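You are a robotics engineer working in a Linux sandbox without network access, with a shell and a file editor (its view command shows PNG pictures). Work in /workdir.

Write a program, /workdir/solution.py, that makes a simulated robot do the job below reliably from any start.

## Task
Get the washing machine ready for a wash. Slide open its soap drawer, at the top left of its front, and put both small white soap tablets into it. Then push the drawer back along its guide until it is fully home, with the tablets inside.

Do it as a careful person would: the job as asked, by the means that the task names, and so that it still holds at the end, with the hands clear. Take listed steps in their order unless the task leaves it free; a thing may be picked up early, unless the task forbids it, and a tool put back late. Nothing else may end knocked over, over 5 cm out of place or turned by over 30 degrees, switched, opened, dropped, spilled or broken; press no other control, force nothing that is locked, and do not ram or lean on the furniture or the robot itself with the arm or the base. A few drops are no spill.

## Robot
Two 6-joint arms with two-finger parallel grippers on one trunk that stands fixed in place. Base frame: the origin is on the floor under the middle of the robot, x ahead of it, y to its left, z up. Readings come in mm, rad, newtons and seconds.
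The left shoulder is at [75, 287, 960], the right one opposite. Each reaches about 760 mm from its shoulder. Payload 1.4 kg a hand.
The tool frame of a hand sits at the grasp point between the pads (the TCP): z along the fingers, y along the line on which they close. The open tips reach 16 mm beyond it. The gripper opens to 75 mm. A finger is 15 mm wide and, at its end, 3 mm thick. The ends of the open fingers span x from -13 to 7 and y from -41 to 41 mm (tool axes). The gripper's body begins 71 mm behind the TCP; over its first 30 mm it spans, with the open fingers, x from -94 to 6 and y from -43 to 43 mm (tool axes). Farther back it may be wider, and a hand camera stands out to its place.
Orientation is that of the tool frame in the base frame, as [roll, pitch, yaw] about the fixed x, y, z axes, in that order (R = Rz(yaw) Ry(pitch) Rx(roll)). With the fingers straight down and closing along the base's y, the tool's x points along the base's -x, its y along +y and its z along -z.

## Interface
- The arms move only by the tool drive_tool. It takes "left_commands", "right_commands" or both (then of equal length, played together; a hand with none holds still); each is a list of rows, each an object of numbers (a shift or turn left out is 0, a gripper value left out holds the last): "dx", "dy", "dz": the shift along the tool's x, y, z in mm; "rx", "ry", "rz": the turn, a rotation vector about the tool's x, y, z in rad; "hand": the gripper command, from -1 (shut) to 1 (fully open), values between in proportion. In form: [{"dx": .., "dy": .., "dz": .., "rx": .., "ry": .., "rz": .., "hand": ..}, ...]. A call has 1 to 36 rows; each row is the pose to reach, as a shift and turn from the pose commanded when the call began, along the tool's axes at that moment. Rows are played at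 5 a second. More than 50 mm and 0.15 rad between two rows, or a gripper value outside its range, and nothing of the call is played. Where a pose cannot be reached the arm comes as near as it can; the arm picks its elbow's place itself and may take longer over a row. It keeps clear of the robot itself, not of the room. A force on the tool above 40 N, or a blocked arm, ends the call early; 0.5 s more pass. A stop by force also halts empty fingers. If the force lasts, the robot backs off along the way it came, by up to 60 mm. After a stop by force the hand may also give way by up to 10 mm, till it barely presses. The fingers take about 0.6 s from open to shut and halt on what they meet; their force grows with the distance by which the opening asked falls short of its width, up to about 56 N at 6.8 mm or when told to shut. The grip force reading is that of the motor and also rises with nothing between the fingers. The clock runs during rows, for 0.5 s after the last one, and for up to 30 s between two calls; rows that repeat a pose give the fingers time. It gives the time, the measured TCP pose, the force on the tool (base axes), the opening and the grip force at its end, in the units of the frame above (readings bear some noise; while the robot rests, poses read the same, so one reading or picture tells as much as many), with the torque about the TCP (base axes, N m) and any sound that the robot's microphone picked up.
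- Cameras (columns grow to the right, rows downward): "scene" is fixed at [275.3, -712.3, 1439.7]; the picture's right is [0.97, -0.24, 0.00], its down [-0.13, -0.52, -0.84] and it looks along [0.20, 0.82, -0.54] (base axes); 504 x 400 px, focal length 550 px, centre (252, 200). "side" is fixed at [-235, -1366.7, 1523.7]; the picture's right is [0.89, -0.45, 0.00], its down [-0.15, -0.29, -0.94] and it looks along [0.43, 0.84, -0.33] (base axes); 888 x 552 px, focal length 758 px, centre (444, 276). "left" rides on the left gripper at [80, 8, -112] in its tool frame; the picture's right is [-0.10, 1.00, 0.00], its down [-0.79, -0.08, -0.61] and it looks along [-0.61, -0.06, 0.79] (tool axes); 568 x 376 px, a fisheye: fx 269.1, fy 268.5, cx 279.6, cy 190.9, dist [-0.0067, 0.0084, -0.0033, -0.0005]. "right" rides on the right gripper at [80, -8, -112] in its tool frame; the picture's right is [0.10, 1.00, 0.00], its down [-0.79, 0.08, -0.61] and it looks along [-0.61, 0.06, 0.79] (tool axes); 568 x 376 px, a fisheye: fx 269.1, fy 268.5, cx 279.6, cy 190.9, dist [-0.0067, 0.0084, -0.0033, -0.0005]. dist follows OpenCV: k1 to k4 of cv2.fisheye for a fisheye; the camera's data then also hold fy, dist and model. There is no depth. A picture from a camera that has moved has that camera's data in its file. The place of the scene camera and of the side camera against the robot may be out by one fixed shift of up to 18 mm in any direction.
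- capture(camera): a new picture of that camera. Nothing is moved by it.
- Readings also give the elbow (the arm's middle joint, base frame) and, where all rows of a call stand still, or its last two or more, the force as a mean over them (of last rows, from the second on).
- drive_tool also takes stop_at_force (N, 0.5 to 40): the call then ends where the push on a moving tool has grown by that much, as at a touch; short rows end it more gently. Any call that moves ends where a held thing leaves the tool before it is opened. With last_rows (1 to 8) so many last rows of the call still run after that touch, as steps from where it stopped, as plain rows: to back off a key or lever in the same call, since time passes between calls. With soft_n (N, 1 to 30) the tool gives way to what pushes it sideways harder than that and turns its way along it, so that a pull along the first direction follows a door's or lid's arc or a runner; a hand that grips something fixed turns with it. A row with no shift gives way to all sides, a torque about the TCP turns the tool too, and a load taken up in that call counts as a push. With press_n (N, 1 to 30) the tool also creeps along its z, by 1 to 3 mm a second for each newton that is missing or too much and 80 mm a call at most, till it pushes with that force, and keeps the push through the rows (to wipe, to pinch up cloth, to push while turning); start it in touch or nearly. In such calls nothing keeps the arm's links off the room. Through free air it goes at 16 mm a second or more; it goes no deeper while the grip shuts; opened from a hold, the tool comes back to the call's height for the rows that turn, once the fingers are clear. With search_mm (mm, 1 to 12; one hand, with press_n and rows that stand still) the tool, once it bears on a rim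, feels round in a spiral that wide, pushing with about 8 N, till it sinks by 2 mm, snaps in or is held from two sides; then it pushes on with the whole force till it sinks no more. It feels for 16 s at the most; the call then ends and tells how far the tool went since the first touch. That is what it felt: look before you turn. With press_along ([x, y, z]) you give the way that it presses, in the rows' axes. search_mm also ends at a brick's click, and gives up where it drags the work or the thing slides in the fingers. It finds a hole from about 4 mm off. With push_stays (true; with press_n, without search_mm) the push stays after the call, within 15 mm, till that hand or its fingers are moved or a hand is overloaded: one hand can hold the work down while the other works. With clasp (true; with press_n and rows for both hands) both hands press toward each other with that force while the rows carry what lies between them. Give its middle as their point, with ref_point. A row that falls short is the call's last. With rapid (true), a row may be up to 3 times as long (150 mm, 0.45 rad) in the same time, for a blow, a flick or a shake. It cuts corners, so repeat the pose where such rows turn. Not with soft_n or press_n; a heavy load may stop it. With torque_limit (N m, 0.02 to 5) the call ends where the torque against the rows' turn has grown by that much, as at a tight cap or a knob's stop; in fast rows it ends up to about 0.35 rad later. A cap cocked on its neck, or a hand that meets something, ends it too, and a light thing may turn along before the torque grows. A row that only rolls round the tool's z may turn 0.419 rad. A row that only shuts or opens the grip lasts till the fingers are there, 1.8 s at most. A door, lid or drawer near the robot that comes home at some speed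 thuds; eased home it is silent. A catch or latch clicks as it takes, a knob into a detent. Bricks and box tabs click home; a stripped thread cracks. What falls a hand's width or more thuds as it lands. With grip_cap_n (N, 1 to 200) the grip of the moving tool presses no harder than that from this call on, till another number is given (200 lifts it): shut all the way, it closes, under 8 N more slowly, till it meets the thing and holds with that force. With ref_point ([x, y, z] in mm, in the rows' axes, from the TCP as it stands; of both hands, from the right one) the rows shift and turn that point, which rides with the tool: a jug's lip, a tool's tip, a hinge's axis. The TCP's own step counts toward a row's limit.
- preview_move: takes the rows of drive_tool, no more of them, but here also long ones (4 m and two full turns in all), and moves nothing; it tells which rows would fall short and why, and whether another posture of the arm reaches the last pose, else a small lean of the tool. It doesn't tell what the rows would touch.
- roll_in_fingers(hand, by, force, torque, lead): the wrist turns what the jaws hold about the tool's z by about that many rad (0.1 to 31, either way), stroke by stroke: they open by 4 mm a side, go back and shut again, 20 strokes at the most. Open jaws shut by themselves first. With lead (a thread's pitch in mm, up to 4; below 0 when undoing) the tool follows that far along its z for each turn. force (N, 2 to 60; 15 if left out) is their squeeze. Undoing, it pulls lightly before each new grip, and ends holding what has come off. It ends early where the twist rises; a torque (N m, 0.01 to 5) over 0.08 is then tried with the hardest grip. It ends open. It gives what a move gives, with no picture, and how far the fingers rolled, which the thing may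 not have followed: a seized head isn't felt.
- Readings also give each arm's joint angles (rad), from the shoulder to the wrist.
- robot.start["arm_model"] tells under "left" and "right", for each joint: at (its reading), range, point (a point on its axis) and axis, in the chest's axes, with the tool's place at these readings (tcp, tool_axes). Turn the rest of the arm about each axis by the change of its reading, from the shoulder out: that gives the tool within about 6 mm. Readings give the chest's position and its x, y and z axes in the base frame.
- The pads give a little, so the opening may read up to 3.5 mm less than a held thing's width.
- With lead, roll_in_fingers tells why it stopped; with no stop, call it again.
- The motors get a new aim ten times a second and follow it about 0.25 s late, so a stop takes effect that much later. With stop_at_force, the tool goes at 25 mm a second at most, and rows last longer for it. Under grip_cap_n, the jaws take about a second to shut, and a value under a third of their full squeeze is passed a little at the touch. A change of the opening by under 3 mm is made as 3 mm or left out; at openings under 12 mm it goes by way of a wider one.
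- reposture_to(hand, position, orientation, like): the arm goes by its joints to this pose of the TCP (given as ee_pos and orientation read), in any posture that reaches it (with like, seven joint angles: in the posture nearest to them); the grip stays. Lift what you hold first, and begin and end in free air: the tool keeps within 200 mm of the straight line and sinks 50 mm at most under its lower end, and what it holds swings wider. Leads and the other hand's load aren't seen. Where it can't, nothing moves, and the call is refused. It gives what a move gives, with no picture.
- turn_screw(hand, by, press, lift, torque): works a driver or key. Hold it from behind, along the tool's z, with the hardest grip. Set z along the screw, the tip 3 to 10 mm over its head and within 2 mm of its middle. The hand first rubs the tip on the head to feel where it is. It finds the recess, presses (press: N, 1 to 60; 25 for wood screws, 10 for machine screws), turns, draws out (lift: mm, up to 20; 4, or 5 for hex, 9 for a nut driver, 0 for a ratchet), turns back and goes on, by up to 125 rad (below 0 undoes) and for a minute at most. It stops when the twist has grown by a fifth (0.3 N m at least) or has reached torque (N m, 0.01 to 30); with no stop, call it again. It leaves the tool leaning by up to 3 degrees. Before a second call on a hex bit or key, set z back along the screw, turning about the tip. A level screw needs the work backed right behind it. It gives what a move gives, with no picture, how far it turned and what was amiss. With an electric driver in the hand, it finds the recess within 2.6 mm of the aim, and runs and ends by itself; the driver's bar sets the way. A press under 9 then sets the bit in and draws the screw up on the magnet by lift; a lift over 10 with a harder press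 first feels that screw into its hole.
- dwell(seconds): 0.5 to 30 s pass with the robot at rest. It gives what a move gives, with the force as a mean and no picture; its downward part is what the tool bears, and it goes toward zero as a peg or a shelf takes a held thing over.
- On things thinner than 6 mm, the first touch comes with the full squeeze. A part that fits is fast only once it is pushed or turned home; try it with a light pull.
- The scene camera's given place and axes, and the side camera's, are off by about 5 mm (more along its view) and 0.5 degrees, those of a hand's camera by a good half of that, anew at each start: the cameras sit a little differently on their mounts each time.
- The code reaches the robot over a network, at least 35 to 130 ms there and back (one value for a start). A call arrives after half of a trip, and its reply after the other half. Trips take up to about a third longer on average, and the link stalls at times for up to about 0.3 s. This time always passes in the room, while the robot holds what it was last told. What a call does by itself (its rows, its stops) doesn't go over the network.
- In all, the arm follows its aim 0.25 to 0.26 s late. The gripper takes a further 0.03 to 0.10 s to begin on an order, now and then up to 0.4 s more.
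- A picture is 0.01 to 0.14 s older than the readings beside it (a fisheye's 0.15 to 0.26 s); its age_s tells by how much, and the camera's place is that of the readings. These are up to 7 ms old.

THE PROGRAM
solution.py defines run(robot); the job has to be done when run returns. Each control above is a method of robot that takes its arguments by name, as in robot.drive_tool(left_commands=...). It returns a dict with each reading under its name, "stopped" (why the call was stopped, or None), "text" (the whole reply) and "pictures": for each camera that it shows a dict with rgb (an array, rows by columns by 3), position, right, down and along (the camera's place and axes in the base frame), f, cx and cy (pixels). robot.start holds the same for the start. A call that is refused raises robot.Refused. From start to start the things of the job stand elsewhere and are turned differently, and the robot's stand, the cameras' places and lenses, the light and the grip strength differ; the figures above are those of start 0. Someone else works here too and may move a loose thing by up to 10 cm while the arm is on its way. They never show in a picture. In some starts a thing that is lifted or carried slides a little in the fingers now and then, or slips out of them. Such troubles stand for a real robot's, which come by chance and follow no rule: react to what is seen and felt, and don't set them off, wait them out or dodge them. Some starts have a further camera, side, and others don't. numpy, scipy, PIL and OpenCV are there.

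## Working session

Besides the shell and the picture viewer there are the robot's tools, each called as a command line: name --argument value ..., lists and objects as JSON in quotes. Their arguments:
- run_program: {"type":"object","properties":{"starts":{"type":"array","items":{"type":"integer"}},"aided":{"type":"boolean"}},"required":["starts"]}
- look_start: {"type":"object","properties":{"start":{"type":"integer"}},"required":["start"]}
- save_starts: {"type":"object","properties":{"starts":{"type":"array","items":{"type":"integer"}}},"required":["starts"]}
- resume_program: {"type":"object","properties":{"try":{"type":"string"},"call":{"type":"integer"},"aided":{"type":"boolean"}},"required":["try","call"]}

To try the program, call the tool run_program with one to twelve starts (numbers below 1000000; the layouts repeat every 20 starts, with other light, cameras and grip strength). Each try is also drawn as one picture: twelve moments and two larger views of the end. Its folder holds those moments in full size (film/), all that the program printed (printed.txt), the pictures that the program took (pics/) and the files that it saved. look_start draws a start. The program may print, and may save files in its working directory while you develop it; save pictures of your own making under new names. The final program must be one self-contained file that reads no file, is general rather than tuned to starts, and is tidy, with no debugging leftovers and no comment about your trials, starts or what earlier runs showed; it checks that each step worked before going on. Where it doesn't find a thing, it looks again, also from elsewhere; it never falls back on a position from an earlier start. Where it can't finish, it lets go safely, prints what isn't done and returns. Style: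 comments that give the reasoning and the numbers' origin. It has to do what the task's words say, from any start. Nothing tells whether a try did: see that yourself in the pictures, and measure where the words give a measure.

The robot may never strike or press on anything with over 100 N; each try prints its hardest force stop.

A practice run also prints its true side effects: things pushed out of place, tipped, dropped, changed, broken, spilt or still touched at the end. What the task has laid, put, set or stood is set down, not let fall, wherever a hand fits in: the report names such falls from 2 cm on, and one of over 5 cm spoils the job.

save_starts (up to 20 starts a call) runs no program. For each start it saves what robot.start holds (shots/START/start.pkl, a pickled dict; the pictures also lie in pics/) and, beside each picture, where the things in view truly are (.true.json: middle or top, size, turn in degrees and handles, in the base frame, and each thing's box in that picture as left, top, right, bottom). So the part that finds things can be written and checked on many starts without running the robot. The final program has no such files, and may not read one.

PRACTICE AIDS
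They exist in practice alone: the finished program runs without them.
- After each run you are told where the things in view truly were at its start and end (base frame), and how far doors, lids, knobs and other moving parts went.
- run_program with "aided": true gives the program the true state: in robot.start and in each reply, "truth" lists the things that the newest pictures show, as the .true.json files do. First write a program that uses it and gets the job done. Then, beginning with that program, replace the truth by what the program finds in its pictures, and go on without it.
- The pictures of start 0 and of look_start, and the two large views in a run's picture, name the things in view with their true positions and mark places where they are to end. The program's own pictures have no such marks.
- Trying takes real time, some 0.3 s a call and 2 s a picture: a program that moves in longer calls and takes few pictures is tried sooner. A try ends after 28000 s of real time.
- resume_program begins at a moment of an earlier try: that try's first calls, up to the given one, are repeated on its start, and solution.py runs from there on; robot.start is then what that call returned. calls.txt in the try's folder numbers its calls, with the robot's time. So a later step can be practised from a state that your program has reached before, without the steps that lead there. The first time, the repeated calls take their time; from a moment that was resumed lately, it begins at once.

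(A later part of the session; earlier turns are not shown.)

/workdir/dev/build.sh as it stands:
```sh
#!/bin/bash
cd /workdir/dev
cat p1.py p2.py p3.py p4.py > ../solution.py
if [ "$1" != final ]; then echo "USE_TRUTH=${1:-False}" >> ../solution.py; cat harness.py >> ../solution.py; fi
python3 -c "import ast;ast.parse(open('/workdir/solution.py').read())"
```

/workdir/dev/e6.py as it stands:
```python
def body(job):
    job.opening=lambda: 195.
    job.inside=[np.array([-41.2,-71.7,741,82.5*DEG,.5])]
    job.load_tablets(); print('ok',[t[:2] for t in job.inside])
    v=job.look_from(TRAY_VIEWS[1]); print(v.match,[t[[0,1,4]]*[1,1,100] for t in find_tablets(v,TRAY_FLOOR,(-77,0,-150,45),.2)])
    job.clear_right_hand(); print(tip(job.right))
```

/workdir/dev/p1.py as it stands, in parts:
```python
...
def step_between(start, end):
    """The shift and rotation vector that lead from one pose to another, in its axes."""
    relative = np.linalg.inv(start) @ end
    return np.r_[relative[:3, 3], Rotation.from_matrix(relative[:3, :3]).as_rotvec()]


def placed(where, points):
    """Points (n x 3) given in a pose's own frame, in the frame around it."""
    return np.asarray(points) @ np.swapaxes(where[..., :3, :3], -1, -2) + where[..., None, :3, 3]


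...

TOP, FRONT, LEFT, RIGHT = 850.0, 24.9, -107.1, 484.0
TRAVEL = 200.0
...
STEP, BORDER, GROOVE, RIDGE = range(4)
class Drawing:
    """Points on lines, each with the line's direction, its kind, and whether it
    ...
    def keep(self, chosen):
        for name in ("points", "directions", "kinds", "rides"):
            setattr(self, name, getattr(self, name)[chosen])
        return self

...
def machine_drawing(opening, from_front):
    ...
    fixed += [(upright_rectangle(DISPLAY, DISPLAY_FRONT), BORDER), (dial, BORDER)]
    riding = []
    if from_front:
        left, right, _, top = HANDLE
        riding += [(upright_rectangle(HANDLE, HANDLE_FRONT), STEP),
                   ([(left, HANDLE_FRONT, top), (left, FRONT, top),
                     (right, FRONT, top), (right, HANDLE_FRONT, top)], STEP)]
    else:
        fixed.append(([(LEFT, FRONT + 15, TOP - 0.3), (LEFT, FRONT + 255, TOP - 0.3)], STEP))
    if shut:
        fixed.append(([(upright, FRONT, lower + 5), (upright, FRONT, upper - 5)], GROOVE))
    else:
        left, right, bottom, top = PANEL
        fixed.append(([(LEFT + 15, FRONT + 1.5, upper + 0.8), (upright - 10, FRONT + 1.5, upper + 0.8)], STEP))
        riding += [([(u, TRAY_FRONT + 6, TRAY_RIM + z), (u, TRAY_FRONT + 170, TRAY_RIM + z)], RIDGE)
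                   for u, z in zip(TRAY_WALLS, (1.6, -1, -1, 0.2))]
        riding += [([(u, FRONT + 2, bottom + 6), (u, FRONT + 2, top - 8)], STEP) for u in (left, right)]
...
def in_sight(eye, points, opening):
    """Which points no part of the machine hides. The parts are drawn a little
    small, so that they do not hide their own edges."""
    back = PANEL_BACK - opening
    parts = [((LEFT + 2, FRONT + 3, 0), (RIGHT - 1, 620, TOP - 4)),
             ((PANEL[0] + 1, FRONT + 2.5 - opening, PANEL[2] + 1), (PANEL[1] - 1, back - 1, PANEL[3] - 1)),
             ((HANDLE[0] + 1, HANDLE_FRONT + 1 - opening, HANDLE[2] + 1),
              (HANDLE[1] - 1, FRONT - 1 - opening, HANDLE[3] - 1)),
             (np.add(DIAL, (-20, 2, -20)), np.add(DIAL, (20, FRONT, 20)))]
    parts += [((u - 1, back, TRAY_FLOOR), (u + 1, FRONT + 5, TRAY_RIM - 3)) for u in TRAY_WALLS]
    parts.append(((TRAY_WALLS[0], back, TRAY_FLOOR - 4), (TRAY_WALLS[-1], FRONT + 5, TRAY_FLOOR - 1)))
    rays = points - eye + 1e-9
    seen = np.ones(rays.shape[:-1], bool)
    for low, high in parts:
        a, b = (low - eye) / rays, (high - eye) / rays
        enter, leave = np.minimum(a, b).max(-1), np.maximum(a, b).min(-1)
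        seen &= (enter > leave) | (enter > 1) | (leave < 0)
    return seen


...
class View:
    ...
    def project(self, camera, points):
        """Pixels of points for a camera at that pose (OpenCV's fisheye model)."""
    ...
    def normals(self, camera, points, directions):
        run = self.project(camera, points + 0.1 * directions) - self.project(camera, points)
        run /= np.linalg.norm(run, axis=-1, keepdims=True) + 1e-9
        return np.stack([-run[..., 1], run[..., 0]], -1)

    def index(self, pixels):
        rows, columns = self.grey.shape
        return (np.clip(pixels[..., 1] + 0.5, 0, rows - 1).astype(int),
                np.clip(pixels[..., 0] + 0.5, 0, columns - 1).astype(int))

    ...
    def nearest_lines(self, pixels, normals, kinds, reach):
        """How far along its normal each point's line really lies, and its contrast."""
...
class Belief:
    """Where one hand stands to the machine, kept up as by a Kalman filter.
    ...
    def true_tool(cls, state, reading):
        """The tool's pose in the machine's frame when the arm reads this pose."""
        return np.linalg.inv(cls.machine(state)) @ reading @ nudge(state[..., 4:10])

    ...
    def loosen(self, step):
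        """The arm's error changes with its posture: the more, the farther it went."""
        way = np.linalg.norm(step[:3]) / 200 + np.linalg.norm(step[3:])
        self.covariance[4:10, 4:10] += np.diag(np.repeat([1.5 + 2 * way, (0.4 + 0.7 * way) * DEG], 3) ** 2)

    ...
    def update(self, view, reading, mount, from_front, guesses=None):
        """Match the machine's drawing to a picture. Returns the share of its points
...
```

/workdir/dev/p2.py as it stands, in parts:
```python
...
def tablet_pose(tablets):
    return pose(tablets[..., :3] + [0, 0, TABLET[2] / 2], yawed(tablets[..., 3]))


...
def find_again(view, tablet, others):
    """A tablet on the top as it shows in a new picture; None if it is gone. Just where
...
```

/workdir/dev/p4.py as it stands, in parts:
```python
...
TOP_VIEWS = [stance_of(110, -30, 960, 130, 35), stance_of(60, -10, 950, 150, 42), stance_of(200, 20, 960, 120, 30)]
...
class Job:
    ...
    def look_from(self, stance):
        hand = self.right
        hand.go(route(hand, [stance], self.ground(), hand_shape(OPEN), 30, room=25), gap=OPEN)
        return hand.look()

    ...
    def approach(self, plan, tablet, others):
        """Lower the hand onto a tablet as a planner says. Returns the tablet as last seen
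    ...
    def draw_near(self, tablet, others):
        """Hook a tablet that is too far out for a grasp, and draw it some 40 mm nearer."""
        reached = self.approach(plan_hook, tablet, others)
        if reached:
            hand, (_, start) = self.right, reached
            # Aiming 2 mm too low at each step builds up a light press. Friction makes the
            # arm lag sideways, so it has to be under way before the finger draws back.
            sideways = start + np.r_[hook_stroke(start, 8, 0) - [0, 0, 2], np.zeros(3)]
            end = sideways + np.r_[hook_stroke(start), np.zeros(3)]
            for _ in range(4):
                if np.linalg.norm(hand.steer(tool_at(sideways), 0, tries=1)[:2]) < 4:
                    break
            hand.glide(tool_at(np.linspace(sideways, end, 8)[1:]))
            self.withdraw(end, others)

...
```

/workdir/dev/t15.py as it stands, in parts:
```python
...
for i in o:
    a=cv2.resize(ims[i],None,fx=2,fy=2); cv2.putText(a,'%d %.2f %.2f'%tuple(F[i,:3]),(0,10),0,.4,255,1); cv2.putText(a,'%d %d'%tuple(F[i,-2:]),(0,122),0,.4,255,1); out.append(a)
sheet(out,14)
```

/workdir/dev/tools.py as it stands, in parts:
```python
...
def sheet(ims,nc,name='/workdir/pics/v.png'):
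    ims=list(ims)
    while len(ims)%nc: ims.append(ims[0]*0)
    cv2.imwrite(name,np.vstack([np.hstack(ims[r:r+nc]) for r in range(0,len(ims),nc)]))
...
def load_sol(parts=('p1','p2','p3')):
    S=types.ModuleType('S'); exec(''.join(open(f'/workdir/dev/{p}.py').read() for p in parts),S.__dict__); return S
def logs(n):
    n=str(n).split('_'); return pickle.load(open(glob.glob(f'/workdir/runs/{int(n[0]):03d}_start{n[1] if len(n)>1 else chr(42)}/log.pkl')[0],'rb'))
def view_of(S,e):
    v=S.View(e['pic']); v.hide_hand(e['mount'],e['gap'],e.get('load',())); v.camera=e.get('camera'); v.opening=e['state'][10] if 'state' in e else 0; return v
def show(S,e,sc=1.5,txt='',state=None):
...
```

```bash
cd /workdir/dev; sed 's/  */ /g' ../runs/024_start311/trace.txt | sed 's/true s.*//; s/lag.* F/F/; s/true \[\]//' | cut -c1-190; cat > t23.py <<'E'
from tools import *
S=load_sol(); L=logs('24_311')
idx=[i for i,e in enumerate(L) if e['tag'].startswith('approach')][:3]+[0]
ims=[]
for i in idx:
    ims.append(show(S,L[i],0.9,str(i)) if L[i]['match']>0 else cv2.resize(L[i]['pic']['rgb'][:,:,::-1],None,fx=.9,fy=.9))
    v=view_of(S,L[i]); t=np.array([-30.4,182.2,850,.35])
    for q in v.project(v.camera,S.placed(S.tablet_pose(t),S.TABLET_CORNERS)): cv2.circle(ims[-1],tuple((q*.9).astype(int).tolist()),1,(255,0,0),-1)
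sheet(ims,2)
E
python3 t23.py
```

```text
1 98s r look_from<survey tip [111.4 -29.7 964.4] F [-5. -3.2 -1.1] gap 74.7 0.0 slk 18 54 
2 LOOK 0 r look_from<survey match 0.84 jump [-11.3 -4.1 -13.3] [ 2. 0.8 -8.2] state [ 670.7 -40.1 -5.5 -137.2 4.7 5.2 8.4 2.9 0.9 -6.9 194.6] 
 tablets [([-30.4, 190.7, 850. , 120. , 50. ]), ([267.5, 125. , 850. , 75. , 20.7])] 
 plan_grasp [-31.4 188.7 863.7 136.6 66.6 54.1] cost 46.0 gap 48
 plan_hook [-55.4 183.2 881.2 133.7 73.2 67.1] cost 7.9 gap 34
3 104s r approach<draw_near tip [ -7. 128.2 969.9] F [-2.7 0.1 1.2] gap 34.2 0.0 slk 62 69 
4 LOOK 1 r approach<draw_near match 0.00 jump [0. 0. 0.] [ 0. 0. -0.] state [ 670.7 -40.1 -5.5 -137.2 4.7 5.2 8.4 2.9 0.9 -6.9 194.6] 
 tablets [] 
 again None
5 108s r look_from<survey tip [108.9 -29.7 965.6] F [-4.5 -2.8 -2.2] gap 75.0 0.0 slk 33 64 
6 LOOK 2 r look_from<survey match 0.87 jump [ 1.4 -0.7 -1.9] [-0. -0.5 -0. ] state [ 670.5 -40.1 -5.4 -137.2 6.9 4.2 8.8 2.9 0.4 -7. 194.3] 
 tablets [([-30.5, 181.8, 850. , 22.5, 48.5])] 
 plan_grasp [-32.5 180.9 867.7 132.9 66.2 49.3] cost 39.9 gap 60
 plan_hook [-60.5 171.1 881.1 134.1 72.2 65. ] cost 6.5 gap 34
7 114s r approach<draw_near tip [-11.8 116.2 971. ] F [-6.3 -1.6 1.9] gap 33.0 0.1 slk 61 72 
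8 LOOK 3 r approach<draw_near match 0.00 jump [0. 0. 0.] [ 0. 0. -0.] state [ 670.5 -40.1 -5.4 -137.2 6.9 4.2 8.8 2.9 0.4 -7. 194.3] 
 tablets [] 
 again None
9 118s r look_from<survey tip [109.6 -29.9 965.2] F [-7.8 -2.9 -2.6] gap 75.0 0.0 slk 29 60 
10 LOOK 4 r look_from<survey match 0.84 jump [-0.4 -0.2 0.2] [ 0.1 -0. 0. ] state [ 670.5 -40.1 -5.4 -137.2 6.7 4.7 8.8 2.9 0.4 -6.9 194.3] 
 tablets [([-31.3, 183.3, 850. , 22.5, 48.7])] 
 plan_grasp [-33.5 182.5 867.8 133.9 66.6 50.5] cost 41.2 gap 60
 plan_hook [-60.9 173. 881.2 133.1 72.7 65.6] cost 6.8 gap 34
11 124s r approach<draw_near tip [-13.2 117.6 972.3] F [-6.4 -1.7 0.8] gap 33.0 0.0 slk 61 71 
12 LOOK 5 r approach<draw_near match 0.00 jump [0. 0. 0.] [0. 0. 0.] state [ 670.5 -40.1 -5.4 -137.2 6.7 4.7 8.8 2.9 0.4 -6.9 194.3] 
 tablets [] 
 again None
13 128s r look_from<survey tip [109.2 -29.3 966.4] F [-2.9 -1.7 0. ] gap 75.0 0.0 slk 29 61 
14 LOOK 6 r look_from<survey match 0.88 jump [ 0.2 -0.1 -0.2] [ 0. -0. -0.] state [ 670.5 -40.1 -5.4 -137.2 7. 4.6 8.8 3. 0.4 -6.9 194.3] 
 tablets [([-31.8, 183. , 850. , 22.5, 52.3])] 
15 131s r look_from<survey tip [ 61.1 -11.8 954.2] F [-8.2 -2.4 -2.4] gap 75.0 0.1 slk 24 81 
16 LOOK 7 r look_from<survey match 0.76 jump [-1.5 1.2 -0.3] [-0.2 0.9 -0. ] state [ 670.4 -41.4 -5.6 -137.1 6. 2.9 10.1 2.7 1.2 -7. 194.4] 
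 tablets [([-30.5, 183.5, 850. , 22.5, 68.2])] 
17 135s r look_from<survey tip [195.1 20. 955.9] F [4.8 1.4 1.4] gap 75.0 0.1 slk 62 63 
18 LOOK 8 r look_from<survey match 0.82 jump [ 0.4 -5.7 -0.4] [-0.5 -0.8 0.2] state [ 669.7 -41.8 -6. -136.2 9.1 3.3 9.2 1.8 0.5 -7.6 194.8] 
 tablets [([-28.9, 187.8, 850. , 127.5, 48.2])] 
```

View /workdir/pics/v.png

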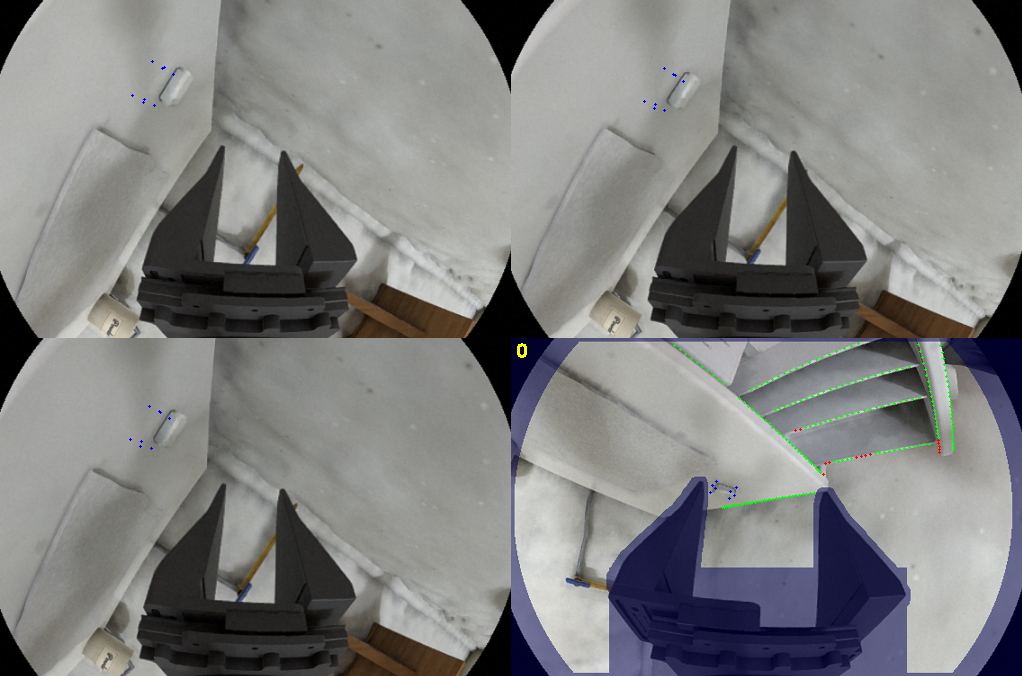

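```bash
cd /workdir/dev; cat > t26.py <<'E'
from tools import *
S=load_sol(); D=S.DEG; np.set_printoptions(precision=1)
E=[e for n in ('21_300','21_301','21_302','21_303','21_305','21_307','21_309','21_311','19_218','19_212','19_214') for e in logs(n) if e['tag'].startswith('look_from<survey') and e['match']>.75]
def probe(line,kind=0,reach=5):
    out=[]
    for e in E:
        v=view_of(S,e); dr=S.Drawing([(line,kind,0)],7); px=v.project(v.camera,dr.points); ok=v.free[v.index(px)]
        if ok.sum()<4: continue
        dr.keep(ok); px=px[ok]; n=v.normals(v.camera,dr.points,dr.directions); o,c=v.nearest_lines(px,n,dr.kinds,reach)
        dz=((v.project(v.camera,dr.points+[0,0,1])-px)*n).sum(1)
        g=c>.05
        if g.sum()>=4: out.append((np.median(o[g]/dz[g]),np.median(c),g.mean()))
    out=np.array(out); return len(out),np.percentile(out[:,0],[15,50,85]),'contrast %.2f'%np.median(out[:,1]) if len(out) else None
for a,b in ((40,280),(280,440),(440,600)):
    try: print('left',a,b,probe([(S.LEFT,a,849.7),(S.LEFT,b,849.7)]))
    except Exception as x: print(a,b,x)
for d in (590,610,630):
    for a,b in ((-90,100),(100,300),(300,470)):
        try: print('back',d,a,b,probe([(a,d,849.7),(b,d,849.7)]))
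        except Exception as x: print(d,a,b,'none')
E
python3 t26.py
```

```text
left 40 280 (49, array([0., 0., 0.]), 'contrast 0.18')
left 280 440 (49, array([0., 0., 0.]), 'contrast 0.30')
left 440 600 (22, array([-0.7, -0.3,  0. ]), 'contrast 0.21')
back 590 -90 100 (46, array([-5.1, -4. , -2.8]), 'contrast 0.16')
back 590 100 300 (48, array([-6.4, -4.4, -2.7]), 'contrast 0.21')
back 590 300 470 (40, array([-6.9, -3.8, -2.5]), 'contrast 0.17')
back 610 -90 100 (45, array([-10.3,  -8.8,  -7.5]), 'contrast 0.16')
back 610 100 300 (48, array([-11.3,  -8.6,  -7.3]), 'contrast 0.21')
back 610 300 470 (40, array([-11.7,  -8.3,  -7. ]), 'contrast 0.20')
back 630 -90 100 (32, array([-14.3, -12.6, -11.6]), 'contrast 0.15')
back 630 100 300 (30, array([-12.9, -12.3,  -5.3]), 'contrast 0.20')
back 630 300 470 (34, array([-12.4, -10.4,   6. ]), 'contrast 0.14')
```

```bash
cd /workdir/dev; cp p1.py p1_r21.bak; python3 - <<'E'
s=open('p1.py').read()
s=s.replace("TOP, FRONT, LEFT, RIGHT = 850.0, 24.9, -107.1, 484.0","TOP, FRONT, BACK, LEFT, RIGHT = 850.0, 24.9, 573.0, -107.1, 484.0")
s=s.replace("        fixed.append(([(LEFT, FRONT + 15, TOP - 0.3), (LEFT, FRONT + 255, TOP - 0.3)], STEP))",
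"        outline = [(LEFT, FRONT + 15), (LEFT, BACK), (LEFT + 200, BACK)]\n        fixed.append(([(u, d, TOP - 0.3) for u, d in outline], STEP))")
s=s.replace("(RIGHT - 1, 620, TOP - 4)","(RIGHT - 1, BACK - 3, TOP - 4)")
open('p1.py','w').write(s)
s=open('p4.py').read()
s=s.replace('''        reached = self.approach(plan_hook, tablet, others)
''','''        # The hook's own looks are too flat to tell the distance, so the nearest viewpoint has to.
        seen = find_again(self.look_from(TOP_VIEWS[1]), tablet, others)
        reached = seen is not None and self.approach(plan_hook, max(seen, tablet, key=lambda t: t[4]), others)
''')
open('p4.py','w').write(s)
E
cat > t27.py <<'E'
from tools import *
import multiprocessing as mp, copy
cv2.setNumThreads(1)
S=load_sol(); D=S.DEG
def one(n):
    out=[]
    for i,e in enumerate(logs(n)):
        if e['side']!='right' or 'state' not in e: continue
        v=view_of(S,e); b=S.Belief(e['prior'][0],np.ones(11)); b.covariance=e['prior'][1].copy(); b.loosen(S.step_between(e['looked'],e['reading']))
        m=b.update(v,e['reading'],e['mount'],False); t0=S.Belief.true_tool(e['state'],e['reading']); t1=S.Belief.true_tool(b.state,e['reading'])
        d=t1[:3,3]-t0[:3,3]; a=np.linalg.norm(S.step_between(t0,t1)[3:])/D; s=''
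        if 'draw_near' in e['tag']:
            v.camera=t1@e['mount']; t=np.array([-30.4,182.2,850,.35,.5]) if (n!='21_311' or i<15) else np.array([-43,174,850,.35,.5])
            f=S.find_again(v,t,[]); s=str(None if f is None else (f[:2]-t[:2],round(f[3]/D),round(f[4],2)))
        out.append((n,i,e['tag'],e['match'],m,d,a,s))
    return out
with mp.Pool(2) as P: R=sum(P.map(one,['24_311','21_311','23_311','21_300','21_302','21_305','21_307','19_218','19_214']),[])
for r in R:
    if r[7] or np.linalg.norm(r[5])>2.5 or r[4]<.5: print(r[0],r[1],r[2],'%.2f %.2f'%r[3:5],r[5],'%.1f'%r[6],r[7].replace('array',''))
for tag in ('look_from<survey','approach<pick','deliver','look_from<look_inside'):
    x=[r for r in R if r[2].startswith(tag)]; print(tag,len(x),'dm %.2f'%np.mean([r[4]-r[3] for r in x]),np.mean([r[5] for r in x],0),np.std([r[5] for r in x],0))
E
OMP_NUM_THREADS=1 python3 t27.py
```

```text
24_311 1 approach<draw_near 0.00 0.94 [ 13.5  -0.9 -17.4] 2.0 (([ 3.5, 13.8]), 22, np.float64(0.39))
24_311 3 approach<draw_near 0.00 0.94 [ 12.6   0.4 -15.2] 1.9 (([ 1.8, 12.4]), 22, np.float64(0.39))
24_311 5 approach<draw_near 0.00 0.93 [ 13.1   0.2 -15.8] 1.9 (([ 1.2, 12.6]), 15, np.float64(0.42))
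21_311 5 approach<pick 0.80 0.83 [-1.2  1.2 -2.3] 0.5 
21_311 6 approach<pick 0.81 0.85 [-1.5  0.4 -2.2] 0.5 
21_311 13 approach<draw_near 0.96 0.94 [ 0.2  0.5 -0.5] 0.2 (([4., 6.]), 22, np.float64(0.51))
21_311 14 approach<draw_near 0.99 0.86 [-0.  -0.1 -0. ] 0.0 (([6.5, 5.7]), 22, np.float64(0.39))
21_311 16 approach<draw_near 0.00 0.95 [ 3.6 -0.4 -6.6] 0.5 (([ 3.3, 13.1]), 22, np.float64(0.37))
21_311 18 approach<draw_near 0.00 0.94 [ 3.4 -0.4 -6.4] 0.6 (([ 1.9, 13.8]), 15, np.float64(0.34))
23_311 1 approach<draw_near 0.00 0.85 [ 5.1 -0.6 -8.5] 0.6 (([2.6, 9.3]), 22, np.float64(0.47))
23_311 2 approach<draw_near 0.96 0.84 [-0.2 -0.  -0. ] 0.1 (([ 9.9, 16.2]), 15, np.float64(0.29))
21_302 5 approach<pick 0.86 0.88 [-1.3  2.7 -2.8] 0.9 
21_302 6 approach<pick 0.88 0.92 [-1.6  1.7 -2. ] 0.8 
21_302 13 approach<pick 0.79 0.82 [-1.6  1.7 -3. ] 0.7 
21_302 14 approach<pick 0.80 0.84 [-1.4  0.6 -2. ] 0.5 
19_214 11 look_from<look_inside 0.62 0.57 [-0.2 -2.7  0.6] 0.6 
look_from<survey 53 dm 0.02 [ 0.   0.1 -0.1] [0.1 0.5 0.3]
approach<pick 37 dm 0.01 [-0.3 -0.1 -0.2] [0.6 0.8 1. ]
deliver 11 dm -0.00 [ 0. -0.  0.] [0. 0. 0.]
look_from<look_inside 16 dm 0.00 [ 0.  -0.2  0. ] [0.1 0.7 0.1]
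```

```bash
cd /workdir/dev; python3 mkexp.py 21_311 12 e6.py
```

```text
resume at call 55
```

resume_program --try "021_start311" --call 55

```text
start 311: the program ran to its end; ended at 207 s after 65 calls; force stops 0; side effects: washer drawer is still touched; picture: runs/025_start311/film.png
truly, at the start (base frame, mm): washing machine soap drawer middle [737.0, -121.0, 770.0], slid to 0.0 (shut 0.0, open 200.0); dishwasher tablet middle [742.0, -102.0, 857.0], turned -125.0 degrees; dishwasher tablet middle [682.0, -146.0, 857.0], turned 107.0 degrees; washing machine power button middle [441.0, -299.0, 760.0], slid to -0.0 (shut 0.0, open 2.0); washing machine start button middle [367.0, -374.0, 760.0], slid to -0.0 (shut 0.0, open 2.0); washing machine program dial middle [545.0, -184.0, 776.0], turned to -0.0 degrees (shut 0.0, open 315.0); bread board middle [346.0, 460.0, 1165.0], turned -45.0 degrees
truly, at the end (base frame, mm): washing machine soap drawer middle [599.0, 17.0, 770.0], slid to 194.8 (shut 0.0, open 200.0); dishwasher tablet middle [685.0, 5.0, 748.0], turned -56.0 degrees; washing machine program dial middle [545.0, -184.0, 776.0], turned to -0.0 degrees (shut 0.0, open 315.0); washing machine power button middle [441.0, -299.0, 760.0], slid to -0.0 (shut 0.0, open 2.0); washing machine start button middle [367.0, -374.0, 760.0], slid to -0.0 (shut 0.0, open 2.0); washing machine door middle [545.0, -195.0, 442.0], turned to 0.0 degrees (shut 0.0, open 130.0); face cloth middle [723.0, -368.0, 853.0], its own corners [[501.0, -365.0, 853.0], [713.0, -581.0, 853.0], [934.0, -372.0, 853.0], [721.0, -156.0, 853.0]], 100% lying open
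truly, parts that move: washing machine soap drawer slides from 0 (shut) to 200 (open) mm: 0 at the start, 0 to 194.9 on the way, 194.8 at the end; washing machine power button slides from 0 (shut) to 2 (open) mm: -0 at the start, -0 to -0 on the way, -0 at the end; washing machine start button slides from 0 (shut) to 2 (open) mm: -0 at the start, -0 to -0 on the way, -0 at the end; washing machine program dial turns from 0 (shut) to 315 (open) degrees: -0 at the start, -0 to -0 on the way, -0 at the end; washing machine door turns from 0 (shut) to 130 (open) degrees: 0 at the start, 0 to 0 on the way, 0 at the end; washer's stopcock turns from 0 (shut) to 90 (open) degrees: 90 at the start, 90 to 90 on the way, 90 at the end
ok [array([-44.6, -21.3]), array([-40.9, -73.1])]
0.7539029970642215 [array([-41.5, -73.5,  54.2]), array([-44.7, -21. ,  53.9])]
[ 257.6 -129.1  986.5]
```

```bash
cd /workdir/dev; python3 audit.py 25 | cut -c1-250; ./build.sh; cp p1.py p1_r25.bak; cp p2.py p2_r25.bak; cp p3.py p3_r25.bak; cp p4.py p4_r25.bak
```

```text
start311 HOOK pick(c7.0 dz-0 gap35.4) rel(z44) none none Fr17 Fshut0
```

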